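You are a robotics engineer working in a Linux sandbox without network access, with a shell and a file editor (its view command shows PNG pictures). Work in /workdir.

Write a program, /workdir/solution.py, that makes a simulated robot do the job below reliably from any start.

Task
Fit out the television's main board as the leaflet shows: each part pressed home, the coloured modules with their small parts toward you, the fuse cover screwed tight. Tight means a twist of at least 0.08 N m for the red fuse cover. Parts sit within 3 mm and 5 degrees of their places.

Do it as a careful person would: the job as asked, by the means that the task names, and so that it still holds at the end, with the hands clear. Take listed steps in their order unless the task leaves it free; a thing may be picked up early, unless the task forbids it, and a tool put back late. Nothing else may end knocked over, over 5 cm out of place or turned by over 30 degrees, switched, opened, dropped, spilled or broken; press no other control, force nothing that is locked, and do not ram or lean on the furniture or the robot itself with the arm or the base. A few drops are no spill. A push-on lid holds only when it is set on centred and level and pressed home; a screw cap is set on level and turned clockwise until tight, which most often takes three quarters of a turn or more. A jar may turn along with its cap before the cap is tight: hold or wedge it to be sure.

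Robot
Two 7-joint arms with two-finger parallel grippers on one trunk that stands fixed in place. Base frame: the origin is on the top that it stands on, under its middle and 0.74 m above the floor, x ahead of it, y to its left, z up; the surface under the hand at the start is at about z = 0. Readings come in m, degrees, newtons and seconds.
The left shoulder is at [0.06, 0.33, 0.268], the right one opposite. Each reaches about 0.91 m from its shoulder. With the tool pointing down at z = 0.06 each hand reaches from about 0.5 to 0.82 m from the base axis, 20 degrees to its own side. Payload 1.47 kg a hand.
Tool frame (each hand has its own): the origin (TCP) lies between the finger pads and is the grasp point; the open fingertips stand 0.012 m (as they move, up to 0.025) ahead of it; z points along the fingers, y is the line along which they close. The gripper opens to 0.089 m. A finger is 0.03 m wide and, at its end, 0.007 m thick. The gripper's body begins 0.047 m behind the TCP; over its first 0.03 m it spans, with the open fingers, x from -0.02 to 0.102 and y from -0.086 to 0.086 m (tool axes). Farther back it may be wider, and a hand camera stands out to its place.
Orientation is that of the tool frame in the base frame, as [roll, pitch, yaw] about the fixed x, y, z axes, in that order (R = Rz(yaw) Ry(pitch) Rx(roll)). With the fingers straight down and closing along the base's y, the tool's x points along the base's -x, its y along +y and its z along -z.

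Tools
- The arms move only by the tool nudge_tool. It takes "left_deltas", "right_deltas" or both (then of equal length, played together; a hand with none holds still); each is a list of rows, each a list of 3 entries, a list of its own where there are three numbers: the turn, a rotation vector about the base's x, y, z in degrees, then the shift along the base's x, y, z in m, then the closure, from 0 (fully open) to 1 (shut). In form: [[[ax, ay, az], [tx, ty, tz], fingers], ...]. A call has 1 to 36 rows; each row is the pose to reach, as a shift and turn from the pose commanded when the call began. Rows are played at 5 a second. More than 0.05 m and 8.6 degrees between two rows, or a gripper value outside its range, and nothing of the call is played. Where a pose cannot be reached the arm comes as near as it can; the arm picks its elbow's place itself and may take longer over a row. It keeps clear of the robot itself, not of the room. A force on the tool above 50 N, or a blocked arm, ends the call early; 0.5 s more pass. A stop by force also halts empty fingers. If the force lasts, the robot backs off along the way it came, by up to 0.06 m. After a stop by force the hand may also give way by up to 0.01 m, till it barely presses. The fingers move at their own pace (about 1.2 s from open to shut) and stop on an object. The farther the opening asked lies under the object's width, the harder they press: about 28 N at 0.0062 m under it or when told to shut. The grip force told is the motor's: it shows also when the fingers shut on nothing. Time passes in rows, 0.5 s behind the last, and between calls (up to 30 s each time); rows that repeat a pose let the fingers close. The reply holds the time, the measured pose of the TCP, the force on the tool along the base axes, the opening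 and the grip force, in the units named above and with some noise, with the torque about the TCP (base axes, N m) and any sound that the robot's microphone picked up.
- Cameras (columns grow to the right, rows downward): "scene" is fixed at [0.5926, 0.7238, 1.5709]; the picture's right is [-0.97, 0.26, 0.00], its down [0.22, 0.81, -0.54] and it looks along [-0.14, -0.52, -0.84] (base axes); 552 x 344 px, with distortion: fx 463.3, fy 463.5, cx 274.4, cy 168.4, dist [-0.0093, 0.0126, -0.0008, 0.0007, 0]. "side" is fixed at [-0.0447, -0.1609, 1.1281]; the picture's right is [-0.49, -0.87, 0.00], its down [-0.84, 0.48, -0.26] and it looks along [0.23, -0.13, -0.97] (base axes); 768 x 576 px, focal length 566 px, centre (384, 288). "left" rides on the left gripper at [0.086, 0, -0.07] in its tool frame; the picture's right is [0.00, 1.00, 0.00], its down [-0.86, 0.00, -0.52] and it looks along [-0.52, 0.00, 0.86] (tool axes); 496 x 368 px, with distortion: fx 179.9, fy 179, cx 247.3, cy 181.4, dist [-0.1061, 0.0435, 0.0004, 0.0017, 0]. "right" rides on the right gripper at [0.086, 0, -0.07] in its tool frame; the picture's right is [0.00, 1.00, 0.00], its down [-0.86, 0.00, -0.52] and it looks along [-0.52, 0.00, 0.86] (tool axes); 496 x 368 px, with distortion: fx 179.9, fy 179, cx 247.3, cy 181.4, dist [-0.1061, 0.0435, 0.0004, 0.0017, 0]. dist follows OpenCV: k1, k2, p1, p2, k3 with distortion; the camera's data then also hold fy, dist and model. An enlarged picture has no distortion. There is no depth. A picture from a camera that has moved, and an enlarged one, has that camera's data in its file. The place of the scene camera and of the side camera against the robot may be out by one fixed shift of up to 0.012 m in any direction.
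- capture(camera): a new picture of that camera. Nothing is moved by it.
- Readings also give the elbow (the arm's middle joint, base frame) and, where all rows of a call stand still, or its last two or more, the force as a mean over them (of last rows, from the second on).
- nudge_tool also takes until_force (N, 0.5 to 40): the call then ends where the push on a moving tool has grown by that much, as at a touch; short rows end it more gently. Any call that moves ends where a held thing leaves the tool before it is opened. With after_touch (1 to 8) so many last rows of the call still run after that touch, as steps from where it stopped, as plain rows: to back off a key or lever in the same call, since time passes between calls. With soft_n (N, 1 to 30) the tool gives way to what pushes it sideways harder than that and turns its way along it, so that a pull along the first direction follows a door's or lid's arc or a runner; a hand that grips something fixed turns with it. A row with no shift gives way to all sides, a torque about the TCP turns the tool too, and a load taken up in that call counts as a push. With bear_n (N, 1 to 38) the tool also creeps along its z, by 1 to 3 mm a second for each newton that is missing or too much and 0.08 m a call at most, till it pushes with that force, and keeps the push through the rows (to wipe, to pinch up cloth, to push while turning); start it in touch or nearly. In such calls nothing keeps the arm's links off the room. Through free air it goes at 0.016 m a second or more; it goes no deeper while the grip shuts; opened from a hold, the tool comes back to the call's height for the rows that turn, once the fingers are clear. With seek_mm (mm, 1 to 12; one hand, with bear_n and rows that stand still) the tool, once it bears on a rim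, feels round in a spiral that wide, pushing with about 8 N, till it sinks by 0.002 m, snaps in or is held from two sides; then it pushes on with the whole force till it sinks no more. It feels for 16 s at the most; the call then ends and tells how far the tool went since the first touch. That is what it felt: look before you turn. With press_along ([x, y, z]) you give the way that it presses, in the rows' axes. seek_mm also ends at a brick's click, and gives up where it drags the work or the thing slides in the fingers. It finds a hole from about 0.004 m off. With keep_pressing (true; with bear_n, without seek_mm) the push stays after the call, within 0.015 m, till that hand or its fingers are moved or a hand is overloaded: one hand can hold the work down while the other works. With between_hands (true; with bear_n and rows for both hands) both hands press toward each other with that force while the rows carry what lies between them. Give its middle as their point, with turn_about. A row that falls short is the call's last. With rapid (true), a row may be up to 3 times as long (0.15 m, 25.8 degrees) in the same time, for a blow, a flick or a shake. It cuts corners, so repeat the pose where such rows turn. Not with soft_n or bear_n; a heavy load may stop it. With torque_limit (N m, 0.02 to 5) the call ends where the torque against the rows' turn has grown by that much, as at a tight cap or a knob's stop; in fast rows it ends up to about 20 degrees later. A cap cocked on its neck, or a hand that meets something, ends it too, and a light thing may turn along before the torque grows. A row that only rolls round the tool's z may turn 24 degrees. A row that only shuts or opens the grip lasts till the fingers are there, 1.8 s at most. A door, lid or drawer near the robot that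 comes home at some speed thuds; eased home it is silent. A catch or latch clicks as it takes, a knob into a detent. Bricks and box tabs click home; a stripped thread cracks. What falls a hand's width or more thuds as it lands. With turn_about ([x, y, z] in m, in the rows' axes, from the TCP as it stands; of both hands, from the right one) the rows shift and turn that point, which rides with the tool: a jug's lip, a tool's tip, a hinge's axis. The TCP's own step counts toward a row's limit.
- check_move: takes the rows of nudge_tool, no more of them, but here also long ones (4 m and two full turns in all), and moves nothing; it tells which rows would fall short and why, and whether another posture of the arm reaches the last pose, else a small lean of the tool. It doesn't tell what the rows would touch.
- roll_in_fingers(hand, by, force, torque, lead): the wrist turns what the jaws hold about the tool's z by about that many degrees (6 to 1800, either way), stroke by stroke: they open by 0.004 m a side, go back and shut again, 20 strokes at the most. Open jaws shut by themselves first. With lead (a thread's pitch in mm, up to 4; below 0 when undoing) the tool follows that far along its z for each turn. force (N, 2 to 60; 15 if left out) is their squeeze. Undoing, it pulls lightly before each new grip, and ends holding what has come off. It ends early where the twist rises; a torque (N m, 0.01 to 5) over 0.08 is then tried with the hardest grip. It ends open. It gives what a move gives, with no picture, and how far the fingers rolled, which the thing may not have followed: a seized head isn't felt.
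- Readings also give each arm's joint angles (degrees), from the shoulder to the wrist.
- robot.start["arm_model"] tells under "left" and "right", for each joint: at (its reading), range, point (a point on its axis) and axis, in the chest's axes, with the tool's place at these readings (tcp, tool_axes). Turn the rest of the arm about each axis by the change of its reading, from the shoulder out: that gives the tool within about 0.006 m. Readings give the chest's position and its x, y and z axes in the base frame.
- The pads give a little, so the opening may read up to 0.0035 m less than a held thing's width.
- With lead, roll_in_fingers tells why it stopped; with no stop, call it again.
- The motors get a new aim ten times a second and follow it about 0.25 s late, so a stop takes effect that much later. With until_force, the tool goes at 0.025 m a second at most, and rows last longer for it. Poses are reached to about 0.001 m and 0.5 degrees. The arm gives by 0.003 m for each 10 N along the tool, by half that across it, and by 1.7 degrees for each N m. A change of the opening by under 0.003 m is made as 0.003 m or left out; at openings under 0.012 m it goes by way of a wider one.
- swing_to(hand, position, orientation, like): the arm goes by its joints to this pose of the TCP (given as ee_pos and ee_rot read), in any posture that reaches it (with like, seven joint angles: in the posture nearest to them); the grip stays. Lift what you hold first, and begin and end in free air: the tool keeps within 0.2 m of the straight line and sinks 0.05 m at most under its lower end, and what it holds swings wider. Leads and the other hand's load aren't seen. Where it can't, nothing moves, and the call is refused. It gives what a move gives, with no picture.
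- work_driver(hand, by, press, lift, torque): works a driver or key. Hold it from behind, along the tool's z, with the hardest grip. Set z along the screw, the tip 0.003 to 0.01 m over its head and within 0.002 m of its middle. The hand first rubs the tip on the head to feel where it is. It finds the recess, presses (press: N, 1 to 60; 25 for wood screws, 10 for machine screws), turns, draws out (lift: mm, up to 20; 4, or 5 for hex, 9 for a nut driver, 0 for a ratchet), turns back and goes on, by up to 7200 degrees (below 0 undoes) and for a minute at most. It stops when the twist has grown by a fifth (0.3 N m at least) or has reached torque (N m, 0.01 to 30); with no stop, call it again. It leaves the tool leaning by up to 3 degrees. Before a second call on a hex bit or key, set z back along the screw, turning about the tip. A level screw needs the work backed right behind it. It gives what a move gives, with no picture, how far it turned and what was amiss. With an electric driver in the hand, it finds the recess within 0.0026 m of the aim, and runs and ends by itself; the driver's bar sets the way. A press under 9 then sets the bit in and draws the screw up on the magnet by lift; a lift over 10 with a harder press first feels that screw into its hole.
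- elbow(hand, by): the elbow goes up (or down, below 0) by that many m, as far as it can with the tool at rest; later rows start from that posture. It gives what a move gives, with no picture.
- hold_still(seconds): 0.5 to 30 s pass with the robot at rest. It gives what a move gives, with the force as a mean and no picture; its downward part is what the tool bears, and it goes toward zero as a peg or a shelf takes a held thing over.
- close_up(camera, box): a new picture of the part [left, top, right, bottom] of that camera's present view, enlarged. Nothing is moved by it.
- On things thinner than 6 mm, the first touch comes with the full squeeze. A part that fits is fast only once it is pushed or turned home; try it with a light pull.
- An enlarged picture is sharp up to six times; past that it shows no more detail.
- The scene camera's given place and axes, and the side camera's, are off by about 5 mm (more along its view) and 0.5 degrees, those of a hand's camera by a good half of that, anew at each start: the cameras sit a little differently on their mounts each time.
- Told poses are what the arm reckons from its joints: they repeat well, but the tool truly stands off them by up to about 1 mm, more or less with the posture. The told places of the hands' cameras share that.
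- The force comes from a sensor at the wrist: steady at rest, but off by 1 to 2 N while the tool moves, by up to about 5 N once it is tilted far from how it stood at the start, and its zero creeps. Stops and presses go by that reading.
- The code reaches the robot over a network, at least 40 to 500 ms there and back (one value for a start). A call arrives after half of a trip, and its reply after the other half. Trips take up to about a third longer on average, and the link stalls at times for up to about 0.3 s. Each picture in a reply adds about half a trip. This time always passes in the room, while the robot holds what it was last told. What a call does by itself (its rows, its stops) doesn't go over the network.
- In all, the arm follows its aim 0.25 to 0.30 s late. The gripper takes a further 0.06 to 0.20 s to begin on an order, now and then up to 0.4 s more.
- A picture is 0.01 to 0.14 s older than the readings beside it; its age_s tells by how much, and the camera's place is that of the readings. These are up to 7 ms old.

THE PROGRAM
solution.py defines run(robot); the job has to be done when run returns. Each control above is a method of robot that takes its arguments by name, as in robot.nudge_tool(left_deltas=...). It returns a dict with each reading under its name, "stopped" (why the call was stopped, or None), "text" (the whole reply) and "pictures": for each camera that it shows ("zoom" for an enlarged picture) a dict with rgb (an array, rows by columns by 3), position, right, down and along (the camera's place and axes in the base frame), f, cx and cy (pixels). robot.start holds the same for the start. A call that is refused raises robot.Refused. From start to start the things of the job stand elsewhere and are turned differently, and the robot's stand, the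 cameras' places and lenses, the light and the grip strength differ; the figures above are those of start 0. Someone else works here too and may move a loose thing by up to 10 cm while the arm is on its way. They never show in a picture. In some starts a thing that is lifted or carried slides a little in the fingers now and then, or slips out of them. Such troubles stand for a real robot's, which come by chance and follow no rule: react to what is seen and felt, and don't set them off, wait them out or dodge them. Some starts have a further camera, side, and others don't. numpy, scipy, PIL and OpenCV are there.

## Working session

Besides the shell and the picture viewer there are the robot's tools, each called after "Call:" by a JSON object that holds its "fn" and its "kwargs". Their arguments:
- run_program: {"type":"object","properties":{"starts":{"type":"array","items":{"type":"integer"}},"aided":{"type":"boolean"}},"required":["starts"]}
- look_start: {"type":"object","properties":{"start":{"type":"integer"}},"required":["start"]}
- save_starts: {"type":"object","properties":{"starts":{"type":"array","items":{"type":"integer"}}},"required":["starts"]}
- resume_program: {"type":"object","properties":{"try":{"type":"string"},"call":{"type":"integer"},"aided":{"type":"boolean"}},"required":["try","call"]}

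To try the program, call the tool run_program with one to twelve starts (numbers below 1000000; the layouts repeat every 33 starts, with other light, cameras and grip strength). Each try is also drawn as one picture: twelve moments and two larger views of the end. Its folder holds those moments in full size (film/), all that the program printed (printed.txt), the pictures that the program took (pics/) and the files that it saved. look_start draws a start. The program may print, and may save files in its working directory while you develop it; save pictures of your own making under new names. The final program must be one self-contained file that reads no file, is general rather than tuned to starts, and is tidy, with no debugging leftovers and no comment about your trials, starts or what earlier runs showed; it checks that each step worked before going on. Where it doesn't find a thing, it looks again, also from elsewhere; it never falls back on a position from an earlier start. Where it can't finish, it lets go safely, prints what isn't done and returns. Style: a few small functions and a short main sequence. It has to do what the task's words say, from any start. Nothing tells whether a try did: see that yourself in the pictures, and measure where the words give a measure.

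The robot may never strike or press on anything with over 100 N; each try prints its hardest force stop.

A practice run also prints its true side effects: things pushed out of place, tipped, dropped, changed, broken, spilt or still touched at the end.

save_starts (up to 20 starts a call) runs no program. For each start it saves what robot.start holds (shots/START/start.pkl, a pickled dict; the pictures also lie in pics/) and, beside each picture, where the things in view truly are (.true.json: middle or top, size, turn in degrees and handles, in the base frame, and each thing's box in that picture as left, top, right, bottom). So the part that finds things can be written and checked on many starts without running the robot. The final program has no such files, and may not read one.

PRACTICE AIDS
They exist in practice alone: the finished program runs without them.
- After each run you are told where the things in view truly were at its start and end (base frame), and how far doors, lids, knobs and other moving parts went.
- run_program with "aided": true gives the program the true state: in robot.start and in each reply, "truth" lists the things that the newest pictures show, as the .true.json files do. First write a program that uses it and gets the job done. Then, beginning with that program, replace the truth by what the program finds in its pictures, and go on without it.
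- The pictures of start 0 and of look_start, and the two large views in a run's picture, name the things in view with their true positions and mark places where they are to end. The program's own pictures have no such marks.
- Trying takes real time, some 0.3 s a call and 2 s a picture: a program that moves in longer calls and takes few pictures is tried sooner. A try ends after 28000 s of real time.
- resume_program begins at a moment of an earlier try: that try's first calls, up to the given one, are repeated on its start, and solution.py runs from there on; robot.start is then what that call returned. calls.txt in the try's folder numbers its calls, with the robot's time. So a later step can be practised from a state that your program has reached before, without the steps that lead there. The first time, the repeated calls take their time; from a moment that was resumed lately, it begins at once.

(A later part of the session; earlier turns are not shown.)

```bash
cd /workdir && sed -n 620,1130p solution.py
```

```text
        axes = Rotation.from_matrix(np.column_stack([picture[k] for k in ("right", "down", "along")]))
        self.told = pose(picture["position"] + arm.offset, axes.as_matrix())
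        self.pose, self.wood, self.limbs = self.told @ arm.mount, arm.wood, robot_bodies
        self.f, self.centre = picture["f"], np.array([picture["cx"], picture["cy"]])
        self.rgb = picture["rgb"].astype(np.float32)
        self.size = np.array(self.rgb.shape[1::-1])
        self.columns, self.rows = self.size // 2        # of the grid on which colours are judged
        self.grid = np.stack(np.meshgrid(np.arange(self.columns), np.arange(self.rows)), -1) * 2 + 0.5

    @property
    def eye(self):
        return self.pose[:3, 3]

    @cached_property
    def slopes(self):
        level = cv2.GaussianBlur(np.log(self.rgb + 25), (0, 0), 0.8)
        return [cv2.Scharr(level, -1, *order, scale=1 / 32) for order in ((1, 0), (0, 1))]

    @cached_property
    def tones(self):
        """Brightness, red against green and green against blue on the grid, as logarithms."""
        return np.log(sample(self.rgb, self.grid).reshape(-1, 3) + 10) @ [[1 / 3, 1, 0], [1 / 3, -1, 1], [1 / 3, 0, -1]]

    @cached_property
    def likeness(self):
        """How well each colour suits each point of the grid: 0 for the best one, down to -4."""
        tones = (self.tones - self.wood).T.astype(np.float32, order="C")

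        def chance(shade):
            off = sum(((tone - mean) / width) ** 2 for tone, mean, width in zip(tones, shade, shade[3:]))
            return (1 + off / 7) ** -5 / math.prod(shade[3:])

        chances = np.array([sum(map(chance, shades)) / len(shades) for shades in PALETTE.values()])
        return np.vstack([np.log(chances / chances.max(0) + 0.02), np.full_like(tones[0], -0.7)])

    def project(self, points):
        local = apply(inverse(self.pose), points)
        return local[..., :2] / np.maximum(local[..., 2:], 1e-6) * self.f + self.centre

    def rays(self):
        flat = (self.grid.reshape(-1, 2) - self.centre) / self.f
        return np.c_[flat, np.ones(len(flat))] @ self.pose[:3, :3].T

    def shows(self, points, border):
        pixels = self.project(points)
        return ((pixels > border) & (pixels < self.size - 1 - border)).all(-1)


class Sight:
    """A view, the depth that the known bodies have in it and how well they explain its colours."""

    def __init__(self, view, bodies):
        self.view, self.rays = view, view.rays()
        self.depth, self.colour = np.full(len(self.rays), 10.0), np.full(len(self.rays), UNKNOWN)
        self.add(view.limbs + bodies)

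    def add(self, bodies):
        depth, colour = cast(bodies, self.view.eye, self.rays)
        self.colour, self.depth = np.where(depth < self.depth, colour, self.colour), np.minimum(depth, self.depth)
        self.__dict__.pop("explained", None)

    @cached_property
    def explained(self):
        colours = self.colour.astype(np.uint8).reshape(self.view.rows, -1)
        borders = cv2.morphologyEx(colours, cv2.MORPH_GRADIENT, np.ones((3, 3), np.uint8)).ravel() > 0
        like = np.take_along_axis(self.view.likeness, self.colour[None], 0)[0]
        return np.where(borders | (self.colour == PAPER), np.maximum(like, -0.7), like)

    def spots(self, points):
        """The grid's index for points in the camera's axes (x, y, z first), and whether they are in plain view."""
        view, depth = self.view, np.maximum(points[2], 1e-3)
        column, row = (((points[k] / depth * view.f + view.centre[k] + 0.5) / 2).astype(np.int32) for k in (0, 1))
        inside = (column > 1) & (column < view.columns - 2) & (row > 1) & (row < view.rows - 2)
        index = (row * view.columns + column) * inside
        return index, inside & (depth < self.depth[index] + 3 * MM)

    def sees(self, points):
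        return self.spots(apply(inverse(self.view.pose), points).T)[1]

    def judge(self, skin, poses):
        """For each pose: how much better than the known bodies the skin explains the view, and its area in view."""
        local = (inverse(self.view.pose) @ poses)[:, :3].astype(np.float32)
        points = np.c_[skin.points, np.ones(len(skin.points))].T.astype(np.float32)
        index, seen = self.spots(local.transpose(1, 0, 2) @ points)
        to_eye = -unit(np.einsum("nij,ni->nj", local[:, :, :3], local[:, :, 3]))
        mirrors = (skin.colours == METAL) & (poses[:, 2, :3] @ skin.normals.T < 0.5)
        area = np.maximum(to_eye @ skin.normals.T, 0) * (seen & ~mirrors) * skin.area / MM ** 2
        gain = self.view.likeness[skin.colours, index] - self.explained[index]
        return np.array([(area * gain).sum(1), area.sum(1)])


class Edges:
    """A model's edge points that a sight shows, and the steps in the picture within so many mm across them."""

    def __init__(self, sight, solids, T, reach, body=()):
        view = self.view = sight.view
        eye = apply(inverse(T), view.eye)
        point, inset, along, contour = (np.concatenate(a) for a in zip(*(solid.outline(eye) for solid in solids)))
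        keep = np.flatnonzero(sight.sees(apply(T, point)))
        depth, _ = cast([([*solids, *body], np.eye(4))], eye, point[keep] - eye)
        keep = keep[(1 - depth) * np.linalg.norm(point[keep] - eye, axis=1) < 0.3 * MM]
        self.points, self.weight = (point + inset)[keep], np.where(contour[keep], 1.0, 0.5)
        if len(keep):
            self.width = max(2, round(reach * MM * view.f / np.linalg.norm(self.points - eye, axis=1).mean()))
            self.search(apply(T, self.points), along[keep] @ T[:3, :3].T)

    def search(self, points, along):
        self.pixels = self.view.project(points)
        tangent = unit(self.view.project(points + along * 0.1 * MM) - self.pixels)
        self.normal = tangent[:, ::-1] * [1, -1]
        offsets = np.arange(-self.width - 1, self.width + 2)
        lines = self.pixels[:, None] + offsets[:, None] * self.normal[:, None]
        du, dv = (sum(sample(image, lines + k * tangent[:, None]) for k in (-2, 0, 2)) / 3
                  for image in self.view.slopes)
        across, lengthwise = (((du * way[:, :1, None] + dv * way[:, 1:, None]) ** 2).sum(2)
                              for way in (self.normal, tangent))
        step = np.sqrt(np.maximum(across - 3 * lengthwise, 0))
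        before, here, after = step[:, :-2], step[:, 1:-1], step[:, 2:]
        peak = (here > before) & (here >= after)
        self.where = offsets[1:-1] + peak * 0.5 * (before - after) / np.minimum(before - 2 * here + after, -1e-9)
        self.strength = peak * here ** 2 / (here ** 2 + 0.03 ** 2)

    def pull(self, T, narrow):
        """The normal equations that draw the pose to the nearest steps, and how much of the edges has one."""
        view, world, sigma = self.view, apply(T, self.points), max(0.7, narrow * self.width)
        now = view.project(world)
        miss = self.where - ((now - self.pixels) * self.normal).sum(1, keepdims=True)
        share = self.strength * np.exp(-0.5 * (miss / sigma) ** 2)
        support = share.sum(1)
        miss = (share * miss).sum(1) / (support + 1e-9)
        trust = self.weight * support / (support + 0.15) / (2 * sigma) ** 2
        gradient = np.c_[self.normal * view.f, -(self.normal * (now - view.centre)).sum(1)] @ view.pose[:3, :3].T
        gradient /= (world - view.eye) @ view.pose[:3, 2:3]
        jacobian = np.c_[gradient, np.cross(world - T[:3, 3], gradient)]
        return jacobian.T @ (jacobian * trust[:, None]), jacobian.T @ (miss * trust), self.weight @ share.max(1)


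def edges_in(sights, *model):
    return [edges for sight in sights if len((edges := Edges(sight, *model)).points)]


def align(solids, T, sights, leeway, reaches=(3, 1.5, 0.8)):
    """Move a model onto the edges in the sights; returns its pose and the share of its edges that was found."""
    prior, stiffness = T, np.linalg.inv(leeway @ leeway.T)
    for reach in reaches:
        groups = edges_in(sights, solids, T, reach)
        if not groups:
            return T, 0.0
        for narrow in (0.6, 0.45, 0.35, 0.3, 0.3):
            matrix, pull, found = map(sum, zip(*(edges.pull(T, narrow) for edges in groups)))
            T = displaced(T, np.linalg.solve(matrix + stiffness, pull + stiffness @ step_between(T, prior)))
    return T, found / (sum(edges.weight.sum() for edges in groups) + 3)


def solve_mount(views, seen, board):
    """The camera's mount and the board's pose that best explain where each view has seen the board."""
    marks = lattice((-0.09, 0, 0.09), (-0.16, -0.05, 0.05, 0.16), (0.034,))
    leeway = np.r_[spread(3, 0.3).diagonal(), spread([50, 50, 0.5], [0.05, 0.05, 5]).diagonal()]

    def bearings(camera, T):
        return unit(apply(inverse(camera) @ T, marks))

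    def misses(x):
        mount, T = displaced(np.eye(4), x[:6]), displaced(board, x[6:])
        errors = [bearings(view.told @ mount, T) - bearings(view.pose, where) for view, where in zip(views, seen)]
        return np.r_[np.ravel(errors) / 0.003, x / leeway]

    x = least_squares(misses, np.zeros(12), x_scale=leeway).x
    return displaced(np.eye(4), x[:6]), displaced(board, x[6:])


# ---------------------------------------------------------------- finding things

RNG = np.random.default_rng(0)
WELL_SEEN, BARELY_SEEN = 0.52, 0.28       # shares of a model's edges that are found in pictures
DAPPLED = 0.115                           # more contrast than a module's bare side has
UPRIGHT, LYING, UPSIDE_DOWN = [np.eye(4)], [turn(Y, 90), turn(Y, -90), turn(X, 90)], [turn(X, 180)]
ANY_REST = UPRIGHT + LYING + UPSIDE_DOWN
QUARTER_TURNS = [pose(axes=axes) for axes in Rotation.create_group("O").as_matrix().round()]
CARD = lattice([0], np.linspace(-19, 19, 57), np.linspace(14, 37, 35)).reshape(57, 35, 3) * MM
BENCH_SKIN, BOARD_SKIN, LEAFLET_SKIN = Skin(FRAME + TRAYS, 1500), Skin(BOARD, 9000), Skin(LEAFLET, 600)


def judge(skin, poses, sights):
    return sum(sight.judge(skin, poses) for sight in sights)


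def climb(skin, poses, sights, leeway, keeps=(32, 20, 14, 10, 8, 8, 6, 6)):
    """Shake the best of the poses, ever more gently, toward the colours in the sights; the best come first."""
    gains = np.concatenate([judge(skin, poses[k:k + 400], sights)[0] for k in range(0, len(poses), 400)])
    for stage, keep in enumerate(keeps):
        shaken = np.repeat(poses[np.argsort(-gains)[:keep]], 14, axis=0)
        steps = RNG.normal(size=(len(shaken), 6)) @ leeway.T * 0.78 ** stage
        steps[::14] = 0
        turns = Rotation.from_rotvec(steps[:, 3:]).as_matrix()
        arms = shaken[:, :3, :3] @ skin.points.mean(0)
        shaken[:, :3, 3] += steps[:, :3] + arms - np.einsum("nij,nj->ni", turns, arms)
        shaken[:, :3, :3] = turns @ shaken[:, :3, :3]
        gains = judge(skin, shaken, sights)[0].reshape(-1, 14)
        poses, gains = shaken[gains.argmax(1) + np.arange(0, len(shaken), 14)], gains.max(1)
    return poses[np.argsort(-gains)]


def resting(kind, feet, rests, step=15):
    """The poses in which a part rests over points of the floor, at every so many degrees of heading."""
    ways = [pose(((kind.middle - kind.corners) @ rest[2, :3]).max() * Z) @ turn(Z, yaw) @ rest @ pose(-kind.middle)
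            for rest in rests for yaw in range(0, 360, step)]
    return np.concatenate([pose(foot) @ np.array(ways) for foot in feet])


def floor_under(bodies, points):
    """The points dropped onto the bodies, and the colour that each lands on."""
    eye = np.array([0.3, -0.1, 100.0])
    rays = points * [1, 1, 0] - eye
    depth, colour = cast(bodies, eye, rays)
    return eye + rays * np.minimum(depth, 2)[:, None], colour


def hot_spots(kind, floor, sight, count):
    """The points of the floor over which the sight shows most of the part's colours."""
    size, heights = np.sqrt(kind.bulk) * MM, np.array([kind.half[0], *kind.half[2] * np.array([1, 1.8])])
    view, probes = sight.view, (floor + heights[:, None, None] * Z).reshape(-1, 3)
    colours = [colour for colour in PALETTE if np.mean(kind.skin.colours == colour) > 0.2]
    width = max(2, round(0.35 * size * view.f / np.median(sight.depth)))
    gain = (view.likeness[colours].max(0) - sight.explained).reshape(view.rows, -1)
    gain = cv2.blur(gain, (width, width)) - 2 * np.maximum(0, cv2.blur(gain, (4 * width, 4 * width)))
    index, seen = sight.spots(apply(inverse(view.pose), probes).T)
    found, heat = [], (seen * gain.ravel()[index]).reshape(3, -1).max(0)
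    while len(found) < count and heat.max(initial=0) > 0.5:
        found.append(floor[heat.argmax()])
        heat[np.linalg.norm(floor - found[-1], axis=1) < 30 * MM] = 0
    return found


def stands_out(kind, T, sights):
    """Whether the colours end where the part does; the fuse would fit into any pale patch otherwise."""
    shifts = [pose(shift * MM) for shift in (0 * Z, 8 * Y, -8 * Y, 28 * Z, -28 * Z)]
    here, *beside = judge(kind.skin, T @ np.array(shifts), sights)[0]
    return kind is not FUSE or max(beside) < 0.4 * here


def pick_out(kinds, floor, sight, rests, visited):
    """The plainest sign of a part of these kinds over the floor's points, away from the visited places; or None."""
    best, found = 40, None
    for place in visited:
        floor = floor[np.linalg.norm(floor[:, :2] - place[:2], axis=1) > 15 * MM]
    for kind in kinds:
        for foot in hot_spots(kind, floor, sight, 2):
            T = climb(kind.skin, resting(kind, [foot], rests), [sight], spread([6, 6, 1], [0, 0, 12]))[0]
            plainness = sight.judge(kind.skin, T[None])[:, 0] @ [1, -0.4 if kind.thin else -0.8]
            fresh = all(np.linalg.norm(apply(T, kind.middle) - place) > 15 * MM for place in visited)
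            if plainness > best and fresh and stands_out(kind, T, [sight]):
                best, found = plainness, Part(kind, T)
    return found


@cache
def twins(kind):
    """The distinct turns after which a part, or its main solid, fills about the same space."""
    found = [np.eye(4)]
    for box, twist in itertools.product((kind, kind.solids[0]), QUARTER_TURNS):
        twin = pose(box.middle) @ twist @ pose(-box.middle)
        apart = np.abs(np.array(found)[:, None] @ kind.spins - twin)[..., 2 * kind.round:].max((2, 3))
        if apart.min() > 3 * MM and np.abs(np.abs(twist[:3, :3]) @ box.half - box.half).max() < 3.1 * MM:
            found.append(twin)
    return np.array(found)


def sunk(kind, T):
    """How many mm of a part would be under the bench's top."""
    return max(0, -apply(T, kind.corners)[:, 2].min() / MM)


def merit(kind, T, support, sights):
    """How likely a pose is: by the share of its edges that was found, its colours, its marks and how it rests."""
    gain, area = judge(kind.skin, T[None], sights)[:, 0]
    marks = edges_in(sights, kind.marks, T, 1.0, kind.solids) if kind.marks else []
    shown = sum(edges.pull(T, 0.6)[2] - 0.3 * edges.weight.sum() for edges in marks)
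    return (4 * support + gain / (0.5 * area + 0.5 * len(sights) * kind.bulk)
            + 2 * shown / (sum(edges.weight.sum() for edges in marks) + 8)
            + 0.6 * (np.abs(T[2, :3]).max() > 0.9995) - 0.3 * max(0, sunk(kind, T) - 2))


def colours_agree(kind, T, sights):
    gain, area = judge(kind.skin, T[None], sights)[:, 0]
    return gain >= 0.3 * area - 100


def unspun(kind, T, like):
    """The pose, with a round part turned about its axis so that its y lies as in the other pose."""
    x = unit(np.cross(like[:3, 1], T[:3, 2]))
    return pose(T[:3, 3], np.column_stack([x, np.cross(T[:3, 2], x), T[:3, 2]])) if kind.round else T


def plumb(kind, T):
    """The pose turned about the part's middle so that its steepest axis is vertical."""
    axis = T[:3, np.abs(T[2, :3]).argmax()]
    return displaced(T @ pose(kind.middle), np.r_[0, 0, 0, np.cross(axis, Z) / axis[2]]) @ pose(-kind.middle)


def pinpoint(kind, guesses, sights, tumbled=False):
    """The pose of a part in close sights, from guesses at it, and the share of its edges that was found."""
    if tumbled:
        middle = apply(guesses[0], kind.middle)
        guesses = np.array([pose(middle, axes) @ pose(-kind.middle) for axes in Rotation.random(600, RNG).as_matrix()])
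    leeway = spread(6, 15) if tumbled else spread([6, 6, 3], [4, 4, 12])
    poses = climb(kind.skin, guesses, sights, leeway, keeps=(60, 40, 24, 16, 12, 10, 8, 8, 6))

    def best_of(starts):
        fits = [align(kind.solids, T, sights, spread(4, 8)) for T in starts]
        fits += [align(kind.solids, plumb(kind, T), sights, spread(4, [0.1, 0.1, 8])) for T, _ in fits]
        return max(fits, key=lambda fit: merit(kind, *fit, sights))

    T, support = best_of(best_of([*poses[:4], guesses[0]])[0] @ twins(kind))
    if kind is FUSE and T[2, 2] < 0:
        T = T @ pose(2 * kind.middle) @ turn(X, 180)
    level = np.cross(T[:3, 2], Z if abs(T[2, 2]) < 0.95 else X)
    return unspun(kind, T, pose(axes=np.column_stack([X, level, Z]))), support


def grounded(kind, T, support, floor, sights):
    """The pose, slid along the line of sight till the part rests at the floor's height, if it fits as well there."""
    ray = apply(T, kind.middle) - sights[0].view.eye
    slid = pose(ray * (floor - apply(T, kind.corners)[:, 2].min()) / ray[2]) @ T
    slid, found = align(kind.solids, slid, sights, spread([3, 3, 0.4], [0.5, 0.5, 3]))
    return (slid, found) if found > support - 0.03 else (T, support)


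def facing(kind, T, sight):
    """How plainly a sight shows a module's small parts on the side where the pose has them; below 0 if on the other."""
    eye, spots = apply(inverse(T), sight.view.eye), CARD.reshape(-1, 3)
    depth, _ = cast([(kind.solids, np.eye(4))], eye, spots - eye)
    shown = ((1 - depth) * abs(eye[0]) < 1.2 * MM) & sight.sees(apply(T, spots))
    shown = cv2.erode(shown.reshape(CARD.shape[:2]).astype(np.float32), np.ones((5, 5)))
    level = np.dstack([np.log(sample(sight.view.rgb, sight.view.project(apply(T, CARD))) + 20), np.ones_like(shown)])
    fine, coarse = (cv2.GaussianBlur(level * shown[..., None], (0, 0), width) + 1e-9 for width in (1.2, 4))
    contrast = np.linalg.norm(fine / fine[..., 3:] - coarse / coarse[..., 3:], axis=2)
    return -np.sign(eye[0]) * ((contrast - DAPPLED) * shown).mean()


def recognise(kinds, guess, feet, sights):
    """The part, of one of the kinds, that close sights show where the guess is or over the feet; or None."""
    starts = {kind: np.concatenate([guess.pose[None], resting(kind, feet, ANY_REST)]) for kind in kinds}
    gains = {kind: judge(kind.skin, climb(kind.skin, poses, sights, spread([6, 6, 3], [4, 4, 12])), sights)[0].max()
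             for kind, poses in starts.items()}
    most, fits = max(*gains.values(), 1), []

    def score(fit):
        return merit(*fit, sights) + 3 * judge(fit[0].skin, fit[1][None], sights)[0, 0] / most

    for tumbled in (False, True):
        fits += [(kind, *pinpoint(kind, starts[kind], sights, tumbled))
                 for kind in sorted(kinds, key=gains.get)[-3:] if gains[kind] > 0.5 * most]
        if not fits:
            return None
        kind, T, support = max(fits, key=score)
        if support > WELL_SEEN:
            break
    T, support = grounded(kind, T, support, feet[0][2], sights)
    gain, area = judge(kind.skin, T[None], sights)[:, 0]
    plain = gain > max(0.5 * area, 0.7 * len(sights) * kind.bulk) and support + 0.1 * min(3, gain / area) > WELL_SEEN
    if kind in MODULES.values() and sum(facing(kind, T, sight) for sight in sights) < 0:
        T = T @ turn(Z, 180)
    return Part(kind, T) if plain and sunk(kind, T) < 4 and stands_out(kind, T, sights) else None


def find_board(sights):
    """The board with its trays, anywhere before the robot."""
    headings = np.array([turn(Z, yaw) for yaw in range(-24, 25, 8)])
    places = lattice(np.arange(0.15, 0.6, 0.025), np.arange(-0.6, 0.5, 0.025))
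    poses = np.concatenate([pose(at) @ headings for at in places])
    T = climb(BENCH_SKIN, poses, sights, spread([10, 10, 0], [0, 0, 3]), keeps=(8, 6, 4, 3, 2, 2, 2, 2, 1))[0]
    return align(BOARD + TRAYS, T, sights, spread([8, 8, 0], [0, 0, 2]), (8, 4))


def find_leaflet(board, sights):
    """The leaflet behind the board, in its own leaning frame."""
    for sight in sights:
        sight.add([(SURROUNDS + TRAYS + BOARD, board)])
    places = lattice(np.arange(0.1, 0.3, 0.03), np.arange(-0.3, 0.31, 0.03))
    T = climb(LEAFLET_SKIN, np.array([board @ pose(at) @ LEAFLET_LEAN for at in places]), sights,
              spread([10, 10, 0], [0, 0, 3]), keeps=(8, 6, 4, 3, 2, 2))[0]
    steps = lattice(np.arange(-0.1, 0.061, 0.02), (-0.03, 0, 0.03), (-0.1, 0, 0.1))
    return max((align(LEAFLET, displaced(T, [x, y, 0, 0, 0, yaw]), sights, spread([20, 20, 0], [0, 0, 5]), (20, 10, 5))
                for x, y, yaw in steps), key=lambda fit: fit[1])


# ---------------------------------------------------------------- moving an arm

GENTLE_HOP = 70 * MM


class Setback(Exception):
    """A step didn't go as planned."""


class NoWay(Setback):
    """No clear way was found for an arm."""


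class NotFound(Setback):
    """A search all over the bench didn't turn a part up."""


class Arm:
    def __init__(self, robot, side):
        self.robot, self.side = robot, side
        self.mount = np.eye(4)      # the camera's true pose from its told one
        self.offset = np.zeros(3)   # the hand's true place from its told one
        self.wood = np.zeros(3)     # the tone of the bench in its camera
        self.closure, self.snapped = 0.0, False
        self.part = self.grasp = None
        self.barred = []            # tool poses that the robot wouldn't go to
        self.read(robot.start)

    def read(self, reply):
        def reading(name):
            return np.array(reply[f"{self.side}_{name}"], float)

        axes = Rotation.from_euler("xyz", reading("ee_rot"), degrees=True).as_matrix()
        self.tcp = pose(reading("ee_pos") + self.offset, axes)
        self.joints = reading("joint angles") * SENSE[self.side]
        self.force, self.opening = reading("contact_force"), float(reading("opening"))
        self.stopped = reply.get("stopped")
        self.snapped |= any(line.startswith("heard") and "snap" in line for line in reply.get("text", "").split("\n"))
        return reply

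    def call(self, control, **arguments):
        self.stopped = None
        try:
            reply = self.read(getattr(self.robot, control)(**arguments))
        except self.robot.Refused as refusal:
            raise Setback(f"{control} was refused: {refusal}") from None
        if self.part and self.opening < 0.4 * self.grasp.width:
            lost, self.part = self.part, None
            raise Setback(f"the {lost.kind.name} slipped out of the fingers")
        return reply

    def hand(self):
        """The balls of the gripper and of what it holds."""
        if not self.part:
            return hand_balls(self.opening)
        return hand_balls(self.opening, apply(inverse(self.grasp.tool), self.part.kind.skin.points[::5]))

    def play(self, steps, **options):
        rows = [[np.degrees(step[3:]).tolist(), step[:3].tolist(), self.closure] for step in steps]
        self.call("nudge_tool", **{f"{self.side}_deltas": rows}, **options)

    def shift(self, by):
        """Move by so much and come to rest, so that the force reads true."""
        self.play([np.r_[by, 0, 0, 0]] * 3)

    def slide(self, goal, pace=25 * MM, **options):
        """Go straight to the goal, so far a row."""
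        step = step_between(self.tcp, goal)
        rows = max(np.linalg.norm(step[:3]) / pace, np.degrees(np.linalg.norm(step[3:])) / 6)
        count = int(np.clip(np.ceil(rows), 1, 35))
        self.play([step * min(1, row / count) for row in range(1, count + 2)], **options)

    def feel_way(self, goal, force=8):
        """Go to the goal through what should be free air, but for a touch at the very end."""
        self.slide(goal, until_force=force)
        short = np.linalg.norm(self.tcp[:3, 3] - goal[:3, 3])
        if self.stopped:
            if short > 2.5 * MM:
                raise Setback(f"the {self.side} hand met something: {self.stopped}")
            self.shift(0.7 * MM * Z)
        elif short > 4 * MM:
            self.barred.append(goal)
            raise Setback(f"the {self.side} hand fell short")

    def shuns(self, T):
        steps = (step_between(T, other) for other in self.barred)
        return any(np.linalg.norm(step[:2]) < 25 * MM and np.linalg.norm(step[3:]) < 0.4 for step in steps)

    def set_opening(self, opening):
        self.closure = float(np.clip(1 - opening / WIDEST, 0, 1))
        self.play([np.zeros(6)])

    def swing(self, joints):
        """One straight move of the joints; it fails unless the whole arm arrives."""
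        goal = tool_pose(self.side, joints)
        self.call("swing_to", hand=self.side, position=goal[:3, 3].tolist(), like=(joints * SENSE[self.side]).tolist(),
                  orientation=Rotation.from_matrix(goal[:3, :3]).as_euler("xyz", degrees=True).tolist())
        misses = np.linalg.norm(np.subtract(*arm_balls(self.side, np.array([joints, self.joints]), BODY_BALLS)), axis=1)
        if self.stopped or misses[-1] > 12 * MM or misses.max() > 45 * MM:
            raise Setback(f"the {self.side} arm didn't arrive: {self.stopped}")

    def hops(self, goal, least):
        """Split a straight move of the joints till the tool's place and tilt change evenly in each piece.

        The robot keeps to the straight move only then. A part is carried in short pieces, which are gentler.
        """
        if self.part:
            load = apply(inverse(self.grasp.tool), self.part.kind.middle[None])
            track = arm_balls(self.side, np.linspace(self.joints, goal, 20), load)[:, -1]
            least += int(np.linalg.norm(np.diff(track, axis=0), axis=1).sum() / GENTLE_HOP)
        for count in range(least, least + 11):
            line = np.linspace(self.joints, goal, 8 * count + 1)
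            tools = links(self.side, line)[:, 7] @ TOOL
            path = np.c_[tools[:, :3, 3], tools[:, 2, :3]]
            even = np.concatenate([np.linspace(a, b, 9)[:-1] for a, b in zip(path[::8], path[8::8])])
            stray, tilt = (even - path[:-1])[:, :3], angle(unit(even[:, 3:]), path[:-1, 3:])
            if np.linalg.norm(stray, axis=1).max() < 0.1 and stray[:, 2].max() < 0.035 and tilt.max() < 4:
                break
        return line[8::8]

    def picture(self, points=None):
        """An enlarged picture that takes in the points, or the whole view."""
        lens = self.robot.start["pictures"][self.side]
        size = np.array(lens["rgb"].shape[1::-1])
```

```bash
cd /workdir && sed -n 1130,1600p solution.py
```

```text
        size = np.array(lens["rgb"].shape[1::-1])
        low, high = np.zeros(2), size
        if points is not None:
            local = apply(inverse(self.tcp @ CAMERA @ self.mount), points)
            flat = np.clip(local[:, :2] / np.maximum(local[:, 2:], 0.01), -1.4, 1.4)
            bulge = np.polyval([*lens["dist"][1::-1], 1], (flat ** 2).sum(1, keepdims=True))
            pixels = flat * bulge * lens["f"] + [lens["cx"], lens["cy"]]
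            low = np.clip(pixels.min(0), 0, size - 20)
            high = np.clip(pixels.max(0), low + 20, size)
        box = np.round([*low, *high]).astype(int).tolist()
        return self.robot.close_up(camera=self.side, box=box)["pictures"]["zoom"]


# ---------------------------------------------------------------- the work cell

CRUISE = 95 * MM        # between jobs the hands keep above this
SKIM = 58 * MM          # beside the board a part is carried lower, so that it doesn't fall far if it slips
OVER_BOARD = block(UNKNOWN, 190, 320, (0, CRUISE / MM))
ATTITUDES = np.array([turn(Z, yaw) @ DOWN @ turn(Y, lean)
                      for lean in (0, 18, -18, 36, -36) for yaw in range(0, 360, 30)])
VIEW_CHANGES = sorted(itertools.product((0, 25, -25, 50, -50, 90, -90, 180), (1, 0.6, 0.2), (0, 0.06, 0.14)),
                      key=lambda change: abs(change[0]) / 60 + 2 * (1 - change[1]) + 6 * change[2])


def backed_off(T, height):
    """The tool raised by that much on the line along which its open fingers pass a part."""
    way, out = Z - T[..., 2:3, 1] * T[..., :3, 1], T.copy()
    out[..., :3, 3] += way * height / way[..., 2:]
    return out


class Cell:
    """The two arms and what is known of the things round them."""

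    def __init__(self, robot):
        self.arms = [Arm(robot, side) for side in SHOULDER]
        self.board = self.leaflet = None
        self.parts = []
        self.hints = []                 # places near which a part was lost
        self.busy = self.arms[0]        # the arm that was last at work

    def other(self, arm):
        return self.arms[arm is self.arms[0]]

    def loose(self, kind=None):
        return [part for part in self.parts if not part.home and kind in (None, part.kind)]

    def forget(self, part):
        if part in self.parts:
            self.parts.remove(part)
            self.hints = [part.middle, self.busy.tcp[:3, 3]]

    def fixtures(self):
        if self.leaflet is None:
            return [(STAND, np.eye(4)), ([block(WOOD, 4000, 4000, (-40, 0))], np.eye(4))]
        return [(STAND, np.eye(4)), (TABLE + SURROUNDS + TRAYS + NESTS + BOARD, self.board), (LEAFLET, self.leaflet)]

    def bodies(self, *but):
        return self.fixtures() + [(part.kind.solids, part.pose) for part in self.parts if part not in but]

    def hulls(self, but=None):
        return [([part.kind.hull], part.pose) for part in self.parts if part is not but]

    def obstacles(self, arm, bodies, other_at=PARKED):
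        hand = OPEN_HAND[OPEN_HAND[:, 3] > 0]
        radii = np.r_[LINK_BALLS[:, 3], hand[:, 3]] + ARMS_APART
        balls = np.c_[arm_balls(self.other(arm).side, other_at[None], hand)[0], radii]
        return Obstacles(self.fixtures() + bodies, np.vstack([MAST, balls]))

    def airspace(self, arm, other_at=PARKED):
        ground = [([block(UNKNOWN, 4000, 4000, (0, (SKIM if arm.part else CRUISE) / MM))], np.eye(4))]
        return self.obstacles(arm, ground + [([OVER_BOARD], self.board)] * bool(arm.part), other_at)

    def headroom(self, T, hand, laden):
        """How far all of the hand is above its cruising height."""
        centres, floor = apply(T, hand[:, :3]), CRUISE
        if laden:
            beside = (np.abs(apply(inverse(self.board), centres)) - OVER_BOARD.half)[:, :2].max(1) - hand[:, 3]
            floor = np.interp(beside, (20 * MM, 80 * MM), (CRUISE, SKIM))
        return (centres[:, 2] - hand[:, 3] - floor).min() - SAFE - 3 * MM

    def aloft(self, T, hand, laden=False):
        return backed_off(T, max(0, -self.headroom(T, hand, laden)))

    def rise(self, arm, **options):
        goal = self.aloft(arm.tcp, arm.hand(), arm.part)
        if goal[2, 3] > arm.tcp[2, 3] + 6 * MM:
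            arm.slide(goal, **options)
            if arm.stopped:
                raise Setback(f"the {arm.side} hand is caught: {arm.stopped}")

    def skimming(self, arm, joints, spare=0.0):
        """The posture with the laden hand raised or lowered to its cruising height, and so much more."""
        T = tool_pose(arm.side, joints)
        excess = np.clip(self.headroom(T, arm.hand(), True), -0.1, 0.15)
        return posture_near(arm.side, joints, raised(T, spare - excess))

    def plain_ways(self, arm, goal):
        """The straight way to the goal, and before it, for a laden hand, ways that follow it at a low height."""
        for spare, least in ((4 * MM, 2), (12 * MM, 4), (30 * MM, 4)) if arm.part else ():
            yield [*(self.skimming(arm, joints, spare) for joints in arm.hops(goal, least)[:-1]), goal]
        yield [goal]

    def park(self, arm):
        if stride(arm.joints, PARKED) > 0.03:
            self.travel(arm, PARKED)

    def travel(self, arm, goal):
        """Swing the arm to the goal posture along a clear way, with the other arm out of it."""
        self.rise(arm)
        if goal is not PARKED:
            self.park(self.other(arm))
            self.busy = arm
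        if arm.part:
            goal = self.skimming(arm, goal)
        if stride(arm.joints, goal) < 5 * MM:
            return
        airspace, trouble = self.airspace(arm, self.other(arm).joints), "no clear way"
        for attempt in range(6):
            favourites = self.plain_ways(arm, goal) if attempt < 2 else []
            way, held = find_way(arm.side, arm.joints, goal, arm.hand(), airspace, RNG, favourites), arm.part
            try:
                for corner in way or []:
                    for hop in arm.hops(corner, least=1 + attempt % 3):
                        arm.swing(hop)
                if way:
                    return
            except Setback as setback:
                if arm.stopped or arm.part is not held:
                    raise
                trouble = setback
        arm.barred.append(tool_pose(arm.side, goal))
        raise NoWay(f"the {arm.side} arm can't get there: {trouble}")

    def approach(self, arm, goal, opening):
        """Travel to the goal and have the fingers that far open there; on the way they are no wider."""
        if arm.opening > opening + 3 * MM:
            self.rise(arm)
            arm.set_opening(opening)
        self.travel(arm, goal)
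        arm.set_opening(opening)

    def view(self, arm, points=None):
        robot = [body for each in self.arms for body in limbs(each.side, each.joints, each.tcp, each.opening)]
        return View(arm.picture(points), arm, robot)

    def viewpoints(self, arm, target, eye):
        """The (cost, posture) options from which the arm's camera, at eye, has the target in clear view."""
        airspace = self.airspace(arm)
        poses = ATTITUDES[angle((ATTITUDES @ CAMERA)[:, :3, :3] @ unit(Z - 0.3 * Y), unit(target - eye)) < 17]
        poses[:, :3, 3] = eye - poses[:, :3, :3] @ CAMERA[:3, 3]
        for T in poses[(airspace.hand_gaps(poses, OPEN_HAND) > SAFE) & (poses[:, 0, 3] > 0.03)]:
            option = not arm.shuns(T) and reachable(arm.side, [T], OPEN_HAND, airspace, arm.joints)
            if option and option[0] - 0.5 * stride(arm.joints, option[1]) < 0.7:
                if cast(limbs(arm.side, option[1], T, WIDEST), eye, around(target, 10 * MM) - eye)[0].min() > 1:
                    yield option[0] + angle(T[:3, 2], -Z) / 200, option[1]

    def face(self, target, heading, slant, distance, arms=None, unlike=()):
        """Bring a camera to look down at the target from about that compass heading and slant; returns its arm.

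        The view differs well from those from the points unlike.
        """
        arms = arms or sorted(self.arms, key=lambda arm: np.linalg.norm(SHOULDER[arm.side] - target)
                              - min(0.15, stride(arm.joints, PARKED)))
        bodies = self.bodies()
        for swerve, share, farther in VIEW_CHANGES:
            eye = target + (distance + farther) * (turn(Z, heading + swerve) @ turn(Y, slant * share))[:3, 2]
            fresh = all(angle(unit(eye - target), unit(point - target)) > 29 for point in unlike)
            if fresh and eye[0] > -0.02 and cast(bodies, eye, (target - eye)[None])[0][0] > 0.97:
                for arm in arms:
                    if options := list(itertools.islice(self.viewpoints(arm, target, eye), 5)):
                        with suppress(NoWay):
                            self.approach(arm, min(options, key=lambda option: option[0])[1], WIDEST)
                            return arm
        return None


# ---------------------------------------------------------------- looking round

def overviews(cell, arm, swivel):
    """Sights from high above, downward and ahead; the first one gives the tone of the bench in that camera."""
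    cell.travel(arm, PARKED + swivel)
    below = cell.view(arm)
    rays = below.rays()
    x, y, _ = (below.eye - rays * below.eye[2] / np.minimum(rays[:, 2:], -1e-6)).T
    below.wood = arm.wood = np.median(below.tones[(x > 0.1) & (x < 0.55) & (np.abs(y) < 0.55)], axis=0)
    cell.travel(arm, LOOKOUT + swivel)
    return [Sight(view, cell.fixtures()) for view in (below, cell.view(arm))]


def locate_bench(cell):
    """Find the board and the leaflet; while one of them doesn't show, look from other sides too."""
    sights = []
    for swivel in np.outer((0, 25, 50), np.eye(7)[0]):
        sights += [sight for arm in cell.arms for sight in overviews(cell, arm, swivel)]
        board, support = find_board(sights[::2])
        if support > 0.25:
            leaflet, support = find_leaflet(board, sights[-4:])
            if support > 0.33:
                cell.board, cell.leaflet = board, leaflet
                return
    raise Setback("the board and its leaflet aren't to be seen")


def calibrate(cell, arm):
    """Look at the board from four sides to learn how the arm's camera sits; returns the board's pose for this arm."""
    corners = apply(cell.board, lattice((-0.115, 0, 0.115), (-0.185, 0, 0.185), (0.03,)))
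    views = [cell.view(arm, corners) for heading in range(0, 360, 90)
             if cell.face(corners[4], heading, 18, 0.25, [arm])]
    if len(views) < 3:
        raise Setback(f"the {arm.side} camera can't get round the board")
    for shift, reaches in ((4, (3, 1.5, 0.8)), (1.5, (1.5, 0.8)), (1, (1, 0.8))):
        seen = []
        for view in views:
            view.pose = view.told @ arm.mount
            sights, T = [Sight(view, [(TABLE, cell.board)])], cell.board
            if shift > 2:
                T = climb(BOARD_SKIN, T[None], sights, spread([3, 3, 2], 0.3), keeps=(1, 2, 2, 2, 2, 1))[0]
            seen.append(align(BOARD, T, sights, spread(shift, 0.5), reaches)[0])
        arm.mount, cell.board = solve_mount(views, seen, cell.board)
    return cell.board


def floor_points(cell):
    """Points on all that a part could lie on within the arms' reach; on the board too once one has been lost."""
    bodies = [(STAND, np.eye(4)), (TABLE + SURROUNDS + TRAYS + FRAME, cell.board), (LEAFLET, cell.leaflet),
              *((part.kind.solids, part.pose) for part in cell.parts if part.home)]
    points, colour = floor_under(bodies, lattice(np.arange(-30, 850, 6), np.arange(-1100, 1100, 6)) * MM)
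    reach = np.hypot(points[:, 0] - 0.06, np.abs(points[:, 1]) - 0.33)
    return points[~np.isin(colour, (-1, UNKNOWN, PAPER)) & (reach < 0.8) & ((colour != CIRCUIT) | bool(cell.hints))]


def missing(cell, kinds=KINDS):
    """Those of the kinds of which a part's place isn't known."""
    known = [part.kind for part in cell.parts]
    return [kind for kind in kinds if known.count(kind) < KINDS[kind]]


def telling_headings(part):
    """The two sides from which a part shows which way round it is."""
    across, _, along = part.pose[:3, :3].T
    axis = along if abs(along[2]) < 0.7 else Y if part.kind.round else across
    if part.kind in MODULES.values() and abs(across[2]) < 0.7:
        axis = across
    heading = np.degrees(np.arctan2(axis[1], axis[0]))
    return heading + 12, heading + 168


def inspect(cell, guess, kinds):
    """Look closely at a guess from two sides; a part of those kinds found there takes its place and is returned."""
    cell.forget(guess)
    part, sights, headings = guess, [], []
    while part and (fresh := [heading for heading in telling_headings(part)
                              if all(abs((heading - used + 180) % 360 - 180) > 50 for used in headings)]):
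        headings += fresh
        for heading in fresh:
            if arm := cell.face(part.middle, heading, 34, 0.21, unlike=[sight.view.eye for sight in sights[-1:]]):
                sights.append(Sight(cell.view(arm, around(part.middle, part.kind.radius + 22 * MM)), cell.bodies()))
        feet = floor_under([(TABLE + TRAYS + FRAME, cell.board)], part.middle[None])[0]
        part = recognise(missing(cell, kinds), part, feet, sights) if sights else None
    if part:
        cell.parts = [other for other in cell.parts if other.home or not other.overlaps(part)] + [part]
    return part


def take_stock(cell, view, floor, kinds, rests, visited):
    """Note the parts of those kinds that a view shows over the floor's points; returns which points it shows."""
    sight = Sight(view, cell.bodies(*cell.loose()))
    for part in cell.loose():
        gain, area = sight.judge(part.kind.skin, part.pose[None])[:, 0]
        if gain < -0.5 * area - 100:
            inspect(cell, part, KINDS)
    sight.add([(part.kind.solids, part.pose) for part in cell.loose()])
    shown = view.shows(floor, 30) & sight.sees(floor + 12 * MM * Z)
    while guess := pick_out(missing(cell, kinds), floor[shown], sight, rests, visited):
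        visited.append(guess.middle)
        if part := inspect(cell, guess, kinds):
            sight.add([(part.kind.solids, part.pose)])
    return shown


def look_closer(cell, target, heading, radius):
    arm = cell.face(target + 25 * MM * Z, heading, 23, 0.27)
    return arm and cell.view(arm, around(target, radius))


def search_racks(cell):
    for kinds, nests in RACKS:
        feet = apply(cell.board, np.array(nests) * MM)
        if missing(cell, kinds):
            if view := look_closer(cell, feet.mean(0), 160, np.ptp(feet, axis=0).max() / 2 + 50 * MM):
                take_stock(cell, view, feet, kinds, UPRIGHT, [])


def survey(cell, needed, seat):
    """Look for the parts whose places aren't known: in the racks, where one was lost, in its socket and all round."""
    search_racks(cell)
    floor, visited = floor_points(cell), []
    spots = floor[::17]
    apart = cdist(spots[:, :2], spots[:, :2])
    doubt = sum(weight * np.exp(-(np.linalg.norm((spots - centre)[:, :2], axis=1) / width) ** 2)
                for weight, centre, width in [(1, cell.board[:3, 3], 0.6), *((20, hint, 0.15) for hint in cell.hints)])
    for looks in range(45):
        if looks and not missing(cell) or looks >= 20 and cell.loose(needed):
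            break
        if looks % 20 == 3 and cell.hints and missing(cell, [needed]):
            inspect(cell, Part(needed, seat), [needed])
        if looks % 15 == 14:
            visited.clear()
        best = ((apart < 0.13) @ doubt).argmax()
        doubt[apart[best] < 0.1] *= 0.4
        if view := look_closer(cell, spots[best], RNG.uniform(0, 360), 0.15):
            doubt[take_stock(cell, view, floor, KINDS, ANY_REST, visited)[::17]] *= 0.05
    if not cell.loose(needed):
        cell.parts = [part for part in cell.parts if part.home]
        raise NotFound(f"no {needed.name} is to be found")


def confirm(cell, part):
    """The part as a fresh look shows it."""
    found = inspect(cell, part, KINDS)
    if not found or found.kind is not part.kind:
        raise Setback(f"the {part.kind.name} isn't where it was")
    return found


# ---------------------------------------------------------------- planning how to move a part

PAD = 30 * MM
STEEPEST = 76           # degrees that the tool may lean as it takes or leaves a part on the bench
ASIDE = 3               # in place of a number of stopovers: the part is only to be got out into the open
PATIENCE = 2500         # how many stances are weighed for one kind of move
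COLUMN = np.array([0, 6, 12, 20, 30, 42, 56, 75]) * MM
BARE_BENCH = Obstacles([([block(WOOD, 4000, 4000, (-40, 0))], np.eye(4))], [])


def lean_of(T):
    return angle(T[..., :3, 2], -Z)


def contact_patch(corners):
    """A part's width along y, and a grid over what flat fingers touch on both of those sides."""
    sides = [corners[sign * corners[:, 1] > (sign * corners[:, 1]).max() - 0.6 * MM] for sign in (1, -1)]
    low, high = np.max([side.min(0) for side in sides], 0), np.min([side.max(0) for side in sides], 0)
    xs, zs = (np.linspace(low[k], high[k], 2 + int((high[k] - low[k]) / (2 * MM))) for k in (0, 2))
    return round(np.ptp(corners[:, 1]), 4), lattice(xs, [(low[1] + high[1]) / 2], zs)


def grips(kind):
    """Firm ways to take a part: the tool's pose in its frame, the width held, a cost and a number for the direction."""
    frames = [*(kind.spins[:6] if kind.round else (np.eye(4), turn(Z, 90))), turn(X, 90)]
    holds = [(frame, kind) for frame in frames] + [(np.eye(4), handle) for handle in kind.handles]
    for direction, ((frame, body), lean, flip) in enumerate(itertools.product(holds, range(0, 360, 15), (0, 180))):
        width, patch = contact_patch(body.corners @ frame[:3, :3])
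        axes, way = (turn(Y, lean) @ turn(Z, flip))[:3, :3], frame[:3, :3]
        if body is not kind and axes[2, 2] < -0.3:
            continue
        points, middle = patch @ axes, kind.middle @ way @ axes
        places = [(points[:, 0].mean() + aside, points[:, 2].min() + depth)
                  for aside, depth, _ in lattice((0, 6, -6), (9, 12, 15, 19, 24)) * MM]
        if kind.thin and way[0, 0] > 0.99:
            places += corner_places(body.half[0], patch, axes)
        for x, tip in places:
            held = points[(np.abs(points[:, 0] - x) < PAD / 2) & (points[:, 2] < tip)]
            firm = np.sqrt(held.var(0).sum()) if len(held) else 0
            if firm > (1.5 if kind.thin else 2) * MM and tip < points[:, 2].max() + 9 * MM:
                cost = 3 * MM / firm + 12 * np.linalg.norm(held.mean(0) - middle)
                cost += 20 * abs(x - points[:, 0].mean())
                yield frame @ pose(axes @ [x, points[0, 1], tip - tip_ahead(width)], axes), width, cost, direction


def corner_places(depth, patch, axes):
    """Where the fingers' ends are, along the tool's x and z, when a corner of them all but meets the bench.

    That is how a thin part that lies flat is taken.
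    """
    down = X * np.sign(axes[0, 2])
    corners = lattice([down[0] * (depth - 1.1 * MM)], [0], np.unique(patch[:, 2])) @ axes
    return [(x - np.sign(down @ axes[:, 0]) * (PAD + MM) / 2, tip) for x, _, tip in corners]


def pinches(kind, T):
    """Makeshift ways to take a part where it lies, from any heading, given as for grips."""
    for direction, (yaw, lean, _) in enumerate(lattice(range(0, 360, 10), range(-60, 61, 15))):
        axes = T[:3, :3].T @ (turn(Z, yaw) @ DOWN @ turn(Y, lean))[:3, :3]
        width, middle = np.ceil(np.ptp(kind.corners @ axes[:, 1]) / (2 * MM)) * 2 * MM, kind.middle @ axes
        for aside, beyond, _ in lattice((0, 6, -6, 12, -12), (8, 4, 2) if kind.thin else (8, 3, -2)) * MM:
            cost = 10 * (width - 2 * kind.half.min()) + 30 * abs(aside) + 40 * (8 * MM - beyond)
            if width < WIDEST - 14 * MM:
                yield pose(axes @ (middle + [aside, 0, beyond - tip_ahead(width)]), axes), width, cost, direction


def leeway_for(kind, stopovers):
    """The least clearance for the fingers."""
    return (0.7 if stopovers == ASIDE or kind.thin else 2) * MM


def squeeze(obstacles, poses, widths, least):
    """How tight it is to come down to each tool pose and shut there (inf if too tight), and the opening to use."""
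    costs, openings = np.full(len(poses), np.inf), np.zeros(len(poses))
    for width in np.unique(widths):
        some = np.flatnonzero((widths == width) & (lean_of(poses) < STEEPEST) & (np.abs(poses[:, 2, 1]) < 0.6))
        gaps = obstacles.hand_gaps(poses[some], hand_balls(width))
        for play, extra in ((1.5 * MM + least, 0.4), (7 * MM, 0)):
            for height in COLUMN:
                some, gaps = some[gaps > least], gaps[gaps > least]
                above = backed_off(poses[some], height)
                gaps = np.minimum(gaps, obstacles.hand_gaps(above, hand_balls(width + 2 * play)))
            cost = np.where(gaps > least, extra + 80 * np.maximum(0, 5 * MM - gaps), np.inf)
            better = cost < costs[some]
            costs[some[better]], openings[some[better]] = cost[better], width + 2 * play
    return costs, openings


@dataclass
class Grasp:
    tool: np.ndarray    # the tool's pose in the part's frame
    width: float


@dataclass
class Stance:
    cost: float
    joints: np.ndarray  # the posture at cruising height
    opening: float
    pose: np.ndarray    # of the part


@dataclass
class Move:
    arm: Arm
    grasp: Grasp
    take: Stance
    put: Stance
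    stopovers: int      # how often the part has still to be taken anew


def stopover_rests(kind):
    """How a part is left on the bench at its last stopover and at an earlier one; thin parts topple from their feet."""
    if not kind.thin:
        return UPRIGHT, LYING[:2] + UPRIGHT
    return LYING[:2], LYING[:2] if kind.round else UPSIDE_DOWN


@cache
def grip_table(kind):
    """The grips' columns, and how tight each is on a bare bench at either stopover."""
    tools, widths, costs, directions = map(np.array, zip(*grips(kind)))

    def tightness(poses):
        level = np.where(np.abs(poses[:, 2, 1]) < 0.3, 0, np.inf)
        return squeeze(BARE_BENCH, poses, widths, leeway_for(kind, 1))[0] + (lean_of(poses) / 110) ** 2 + level

    tight = [np.min([tightness(T @ tools) for T in resting(kind, [0 * Z], rests, 360)], 0)
             for rests in stopover_rests(kind)]
    return tools, widths, costs, directions, tight


def open_spots(cell, part, seat, whim):
    """A few places on the bench with room all round, near the part's way to its seat and far from any nook."""
    places = apply(cell.board, lattice(np.arange(-330, 380, 20), np.arange(-520, 480, 20)) * MM) * [1, 1, 0]
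    things = Obstacles([(STAND, np.eye(4)), (SURROUNDS + TRAYS + FRAME, cell.board), (LEAFLET, cell.leaflet),
                        *cell.hulls(but=part)], MAST)
    room = things.gaps(places[:, None] + 5 * MM * Z, np.array([part.kind.radius + 15 * MM]))
    nooks = np.vstack([apply(cell.leaflet, LEAFLET_ENDS), apply(cell.board, CLUTTER)])
    costs = (12 * (FAR - room) + 10 * (room < 0) + 15 * np.maximum(0, 0.17 - places[:, 0])
             + 2.5 * np.maximum(0, 0.24 - cdist(places, nooks).min(1)) + 0.3 * whim * RNG.random(len(room))
             + 0.6 * cdist(places, [part.middle, seat[:3, 3]]).sum(1))
    for _ in range(14):
        spot = places[costs.argmin()]
        costs[np.linalg.norm(places - spot, axis=1) < 70 * MM] = np.inf
```

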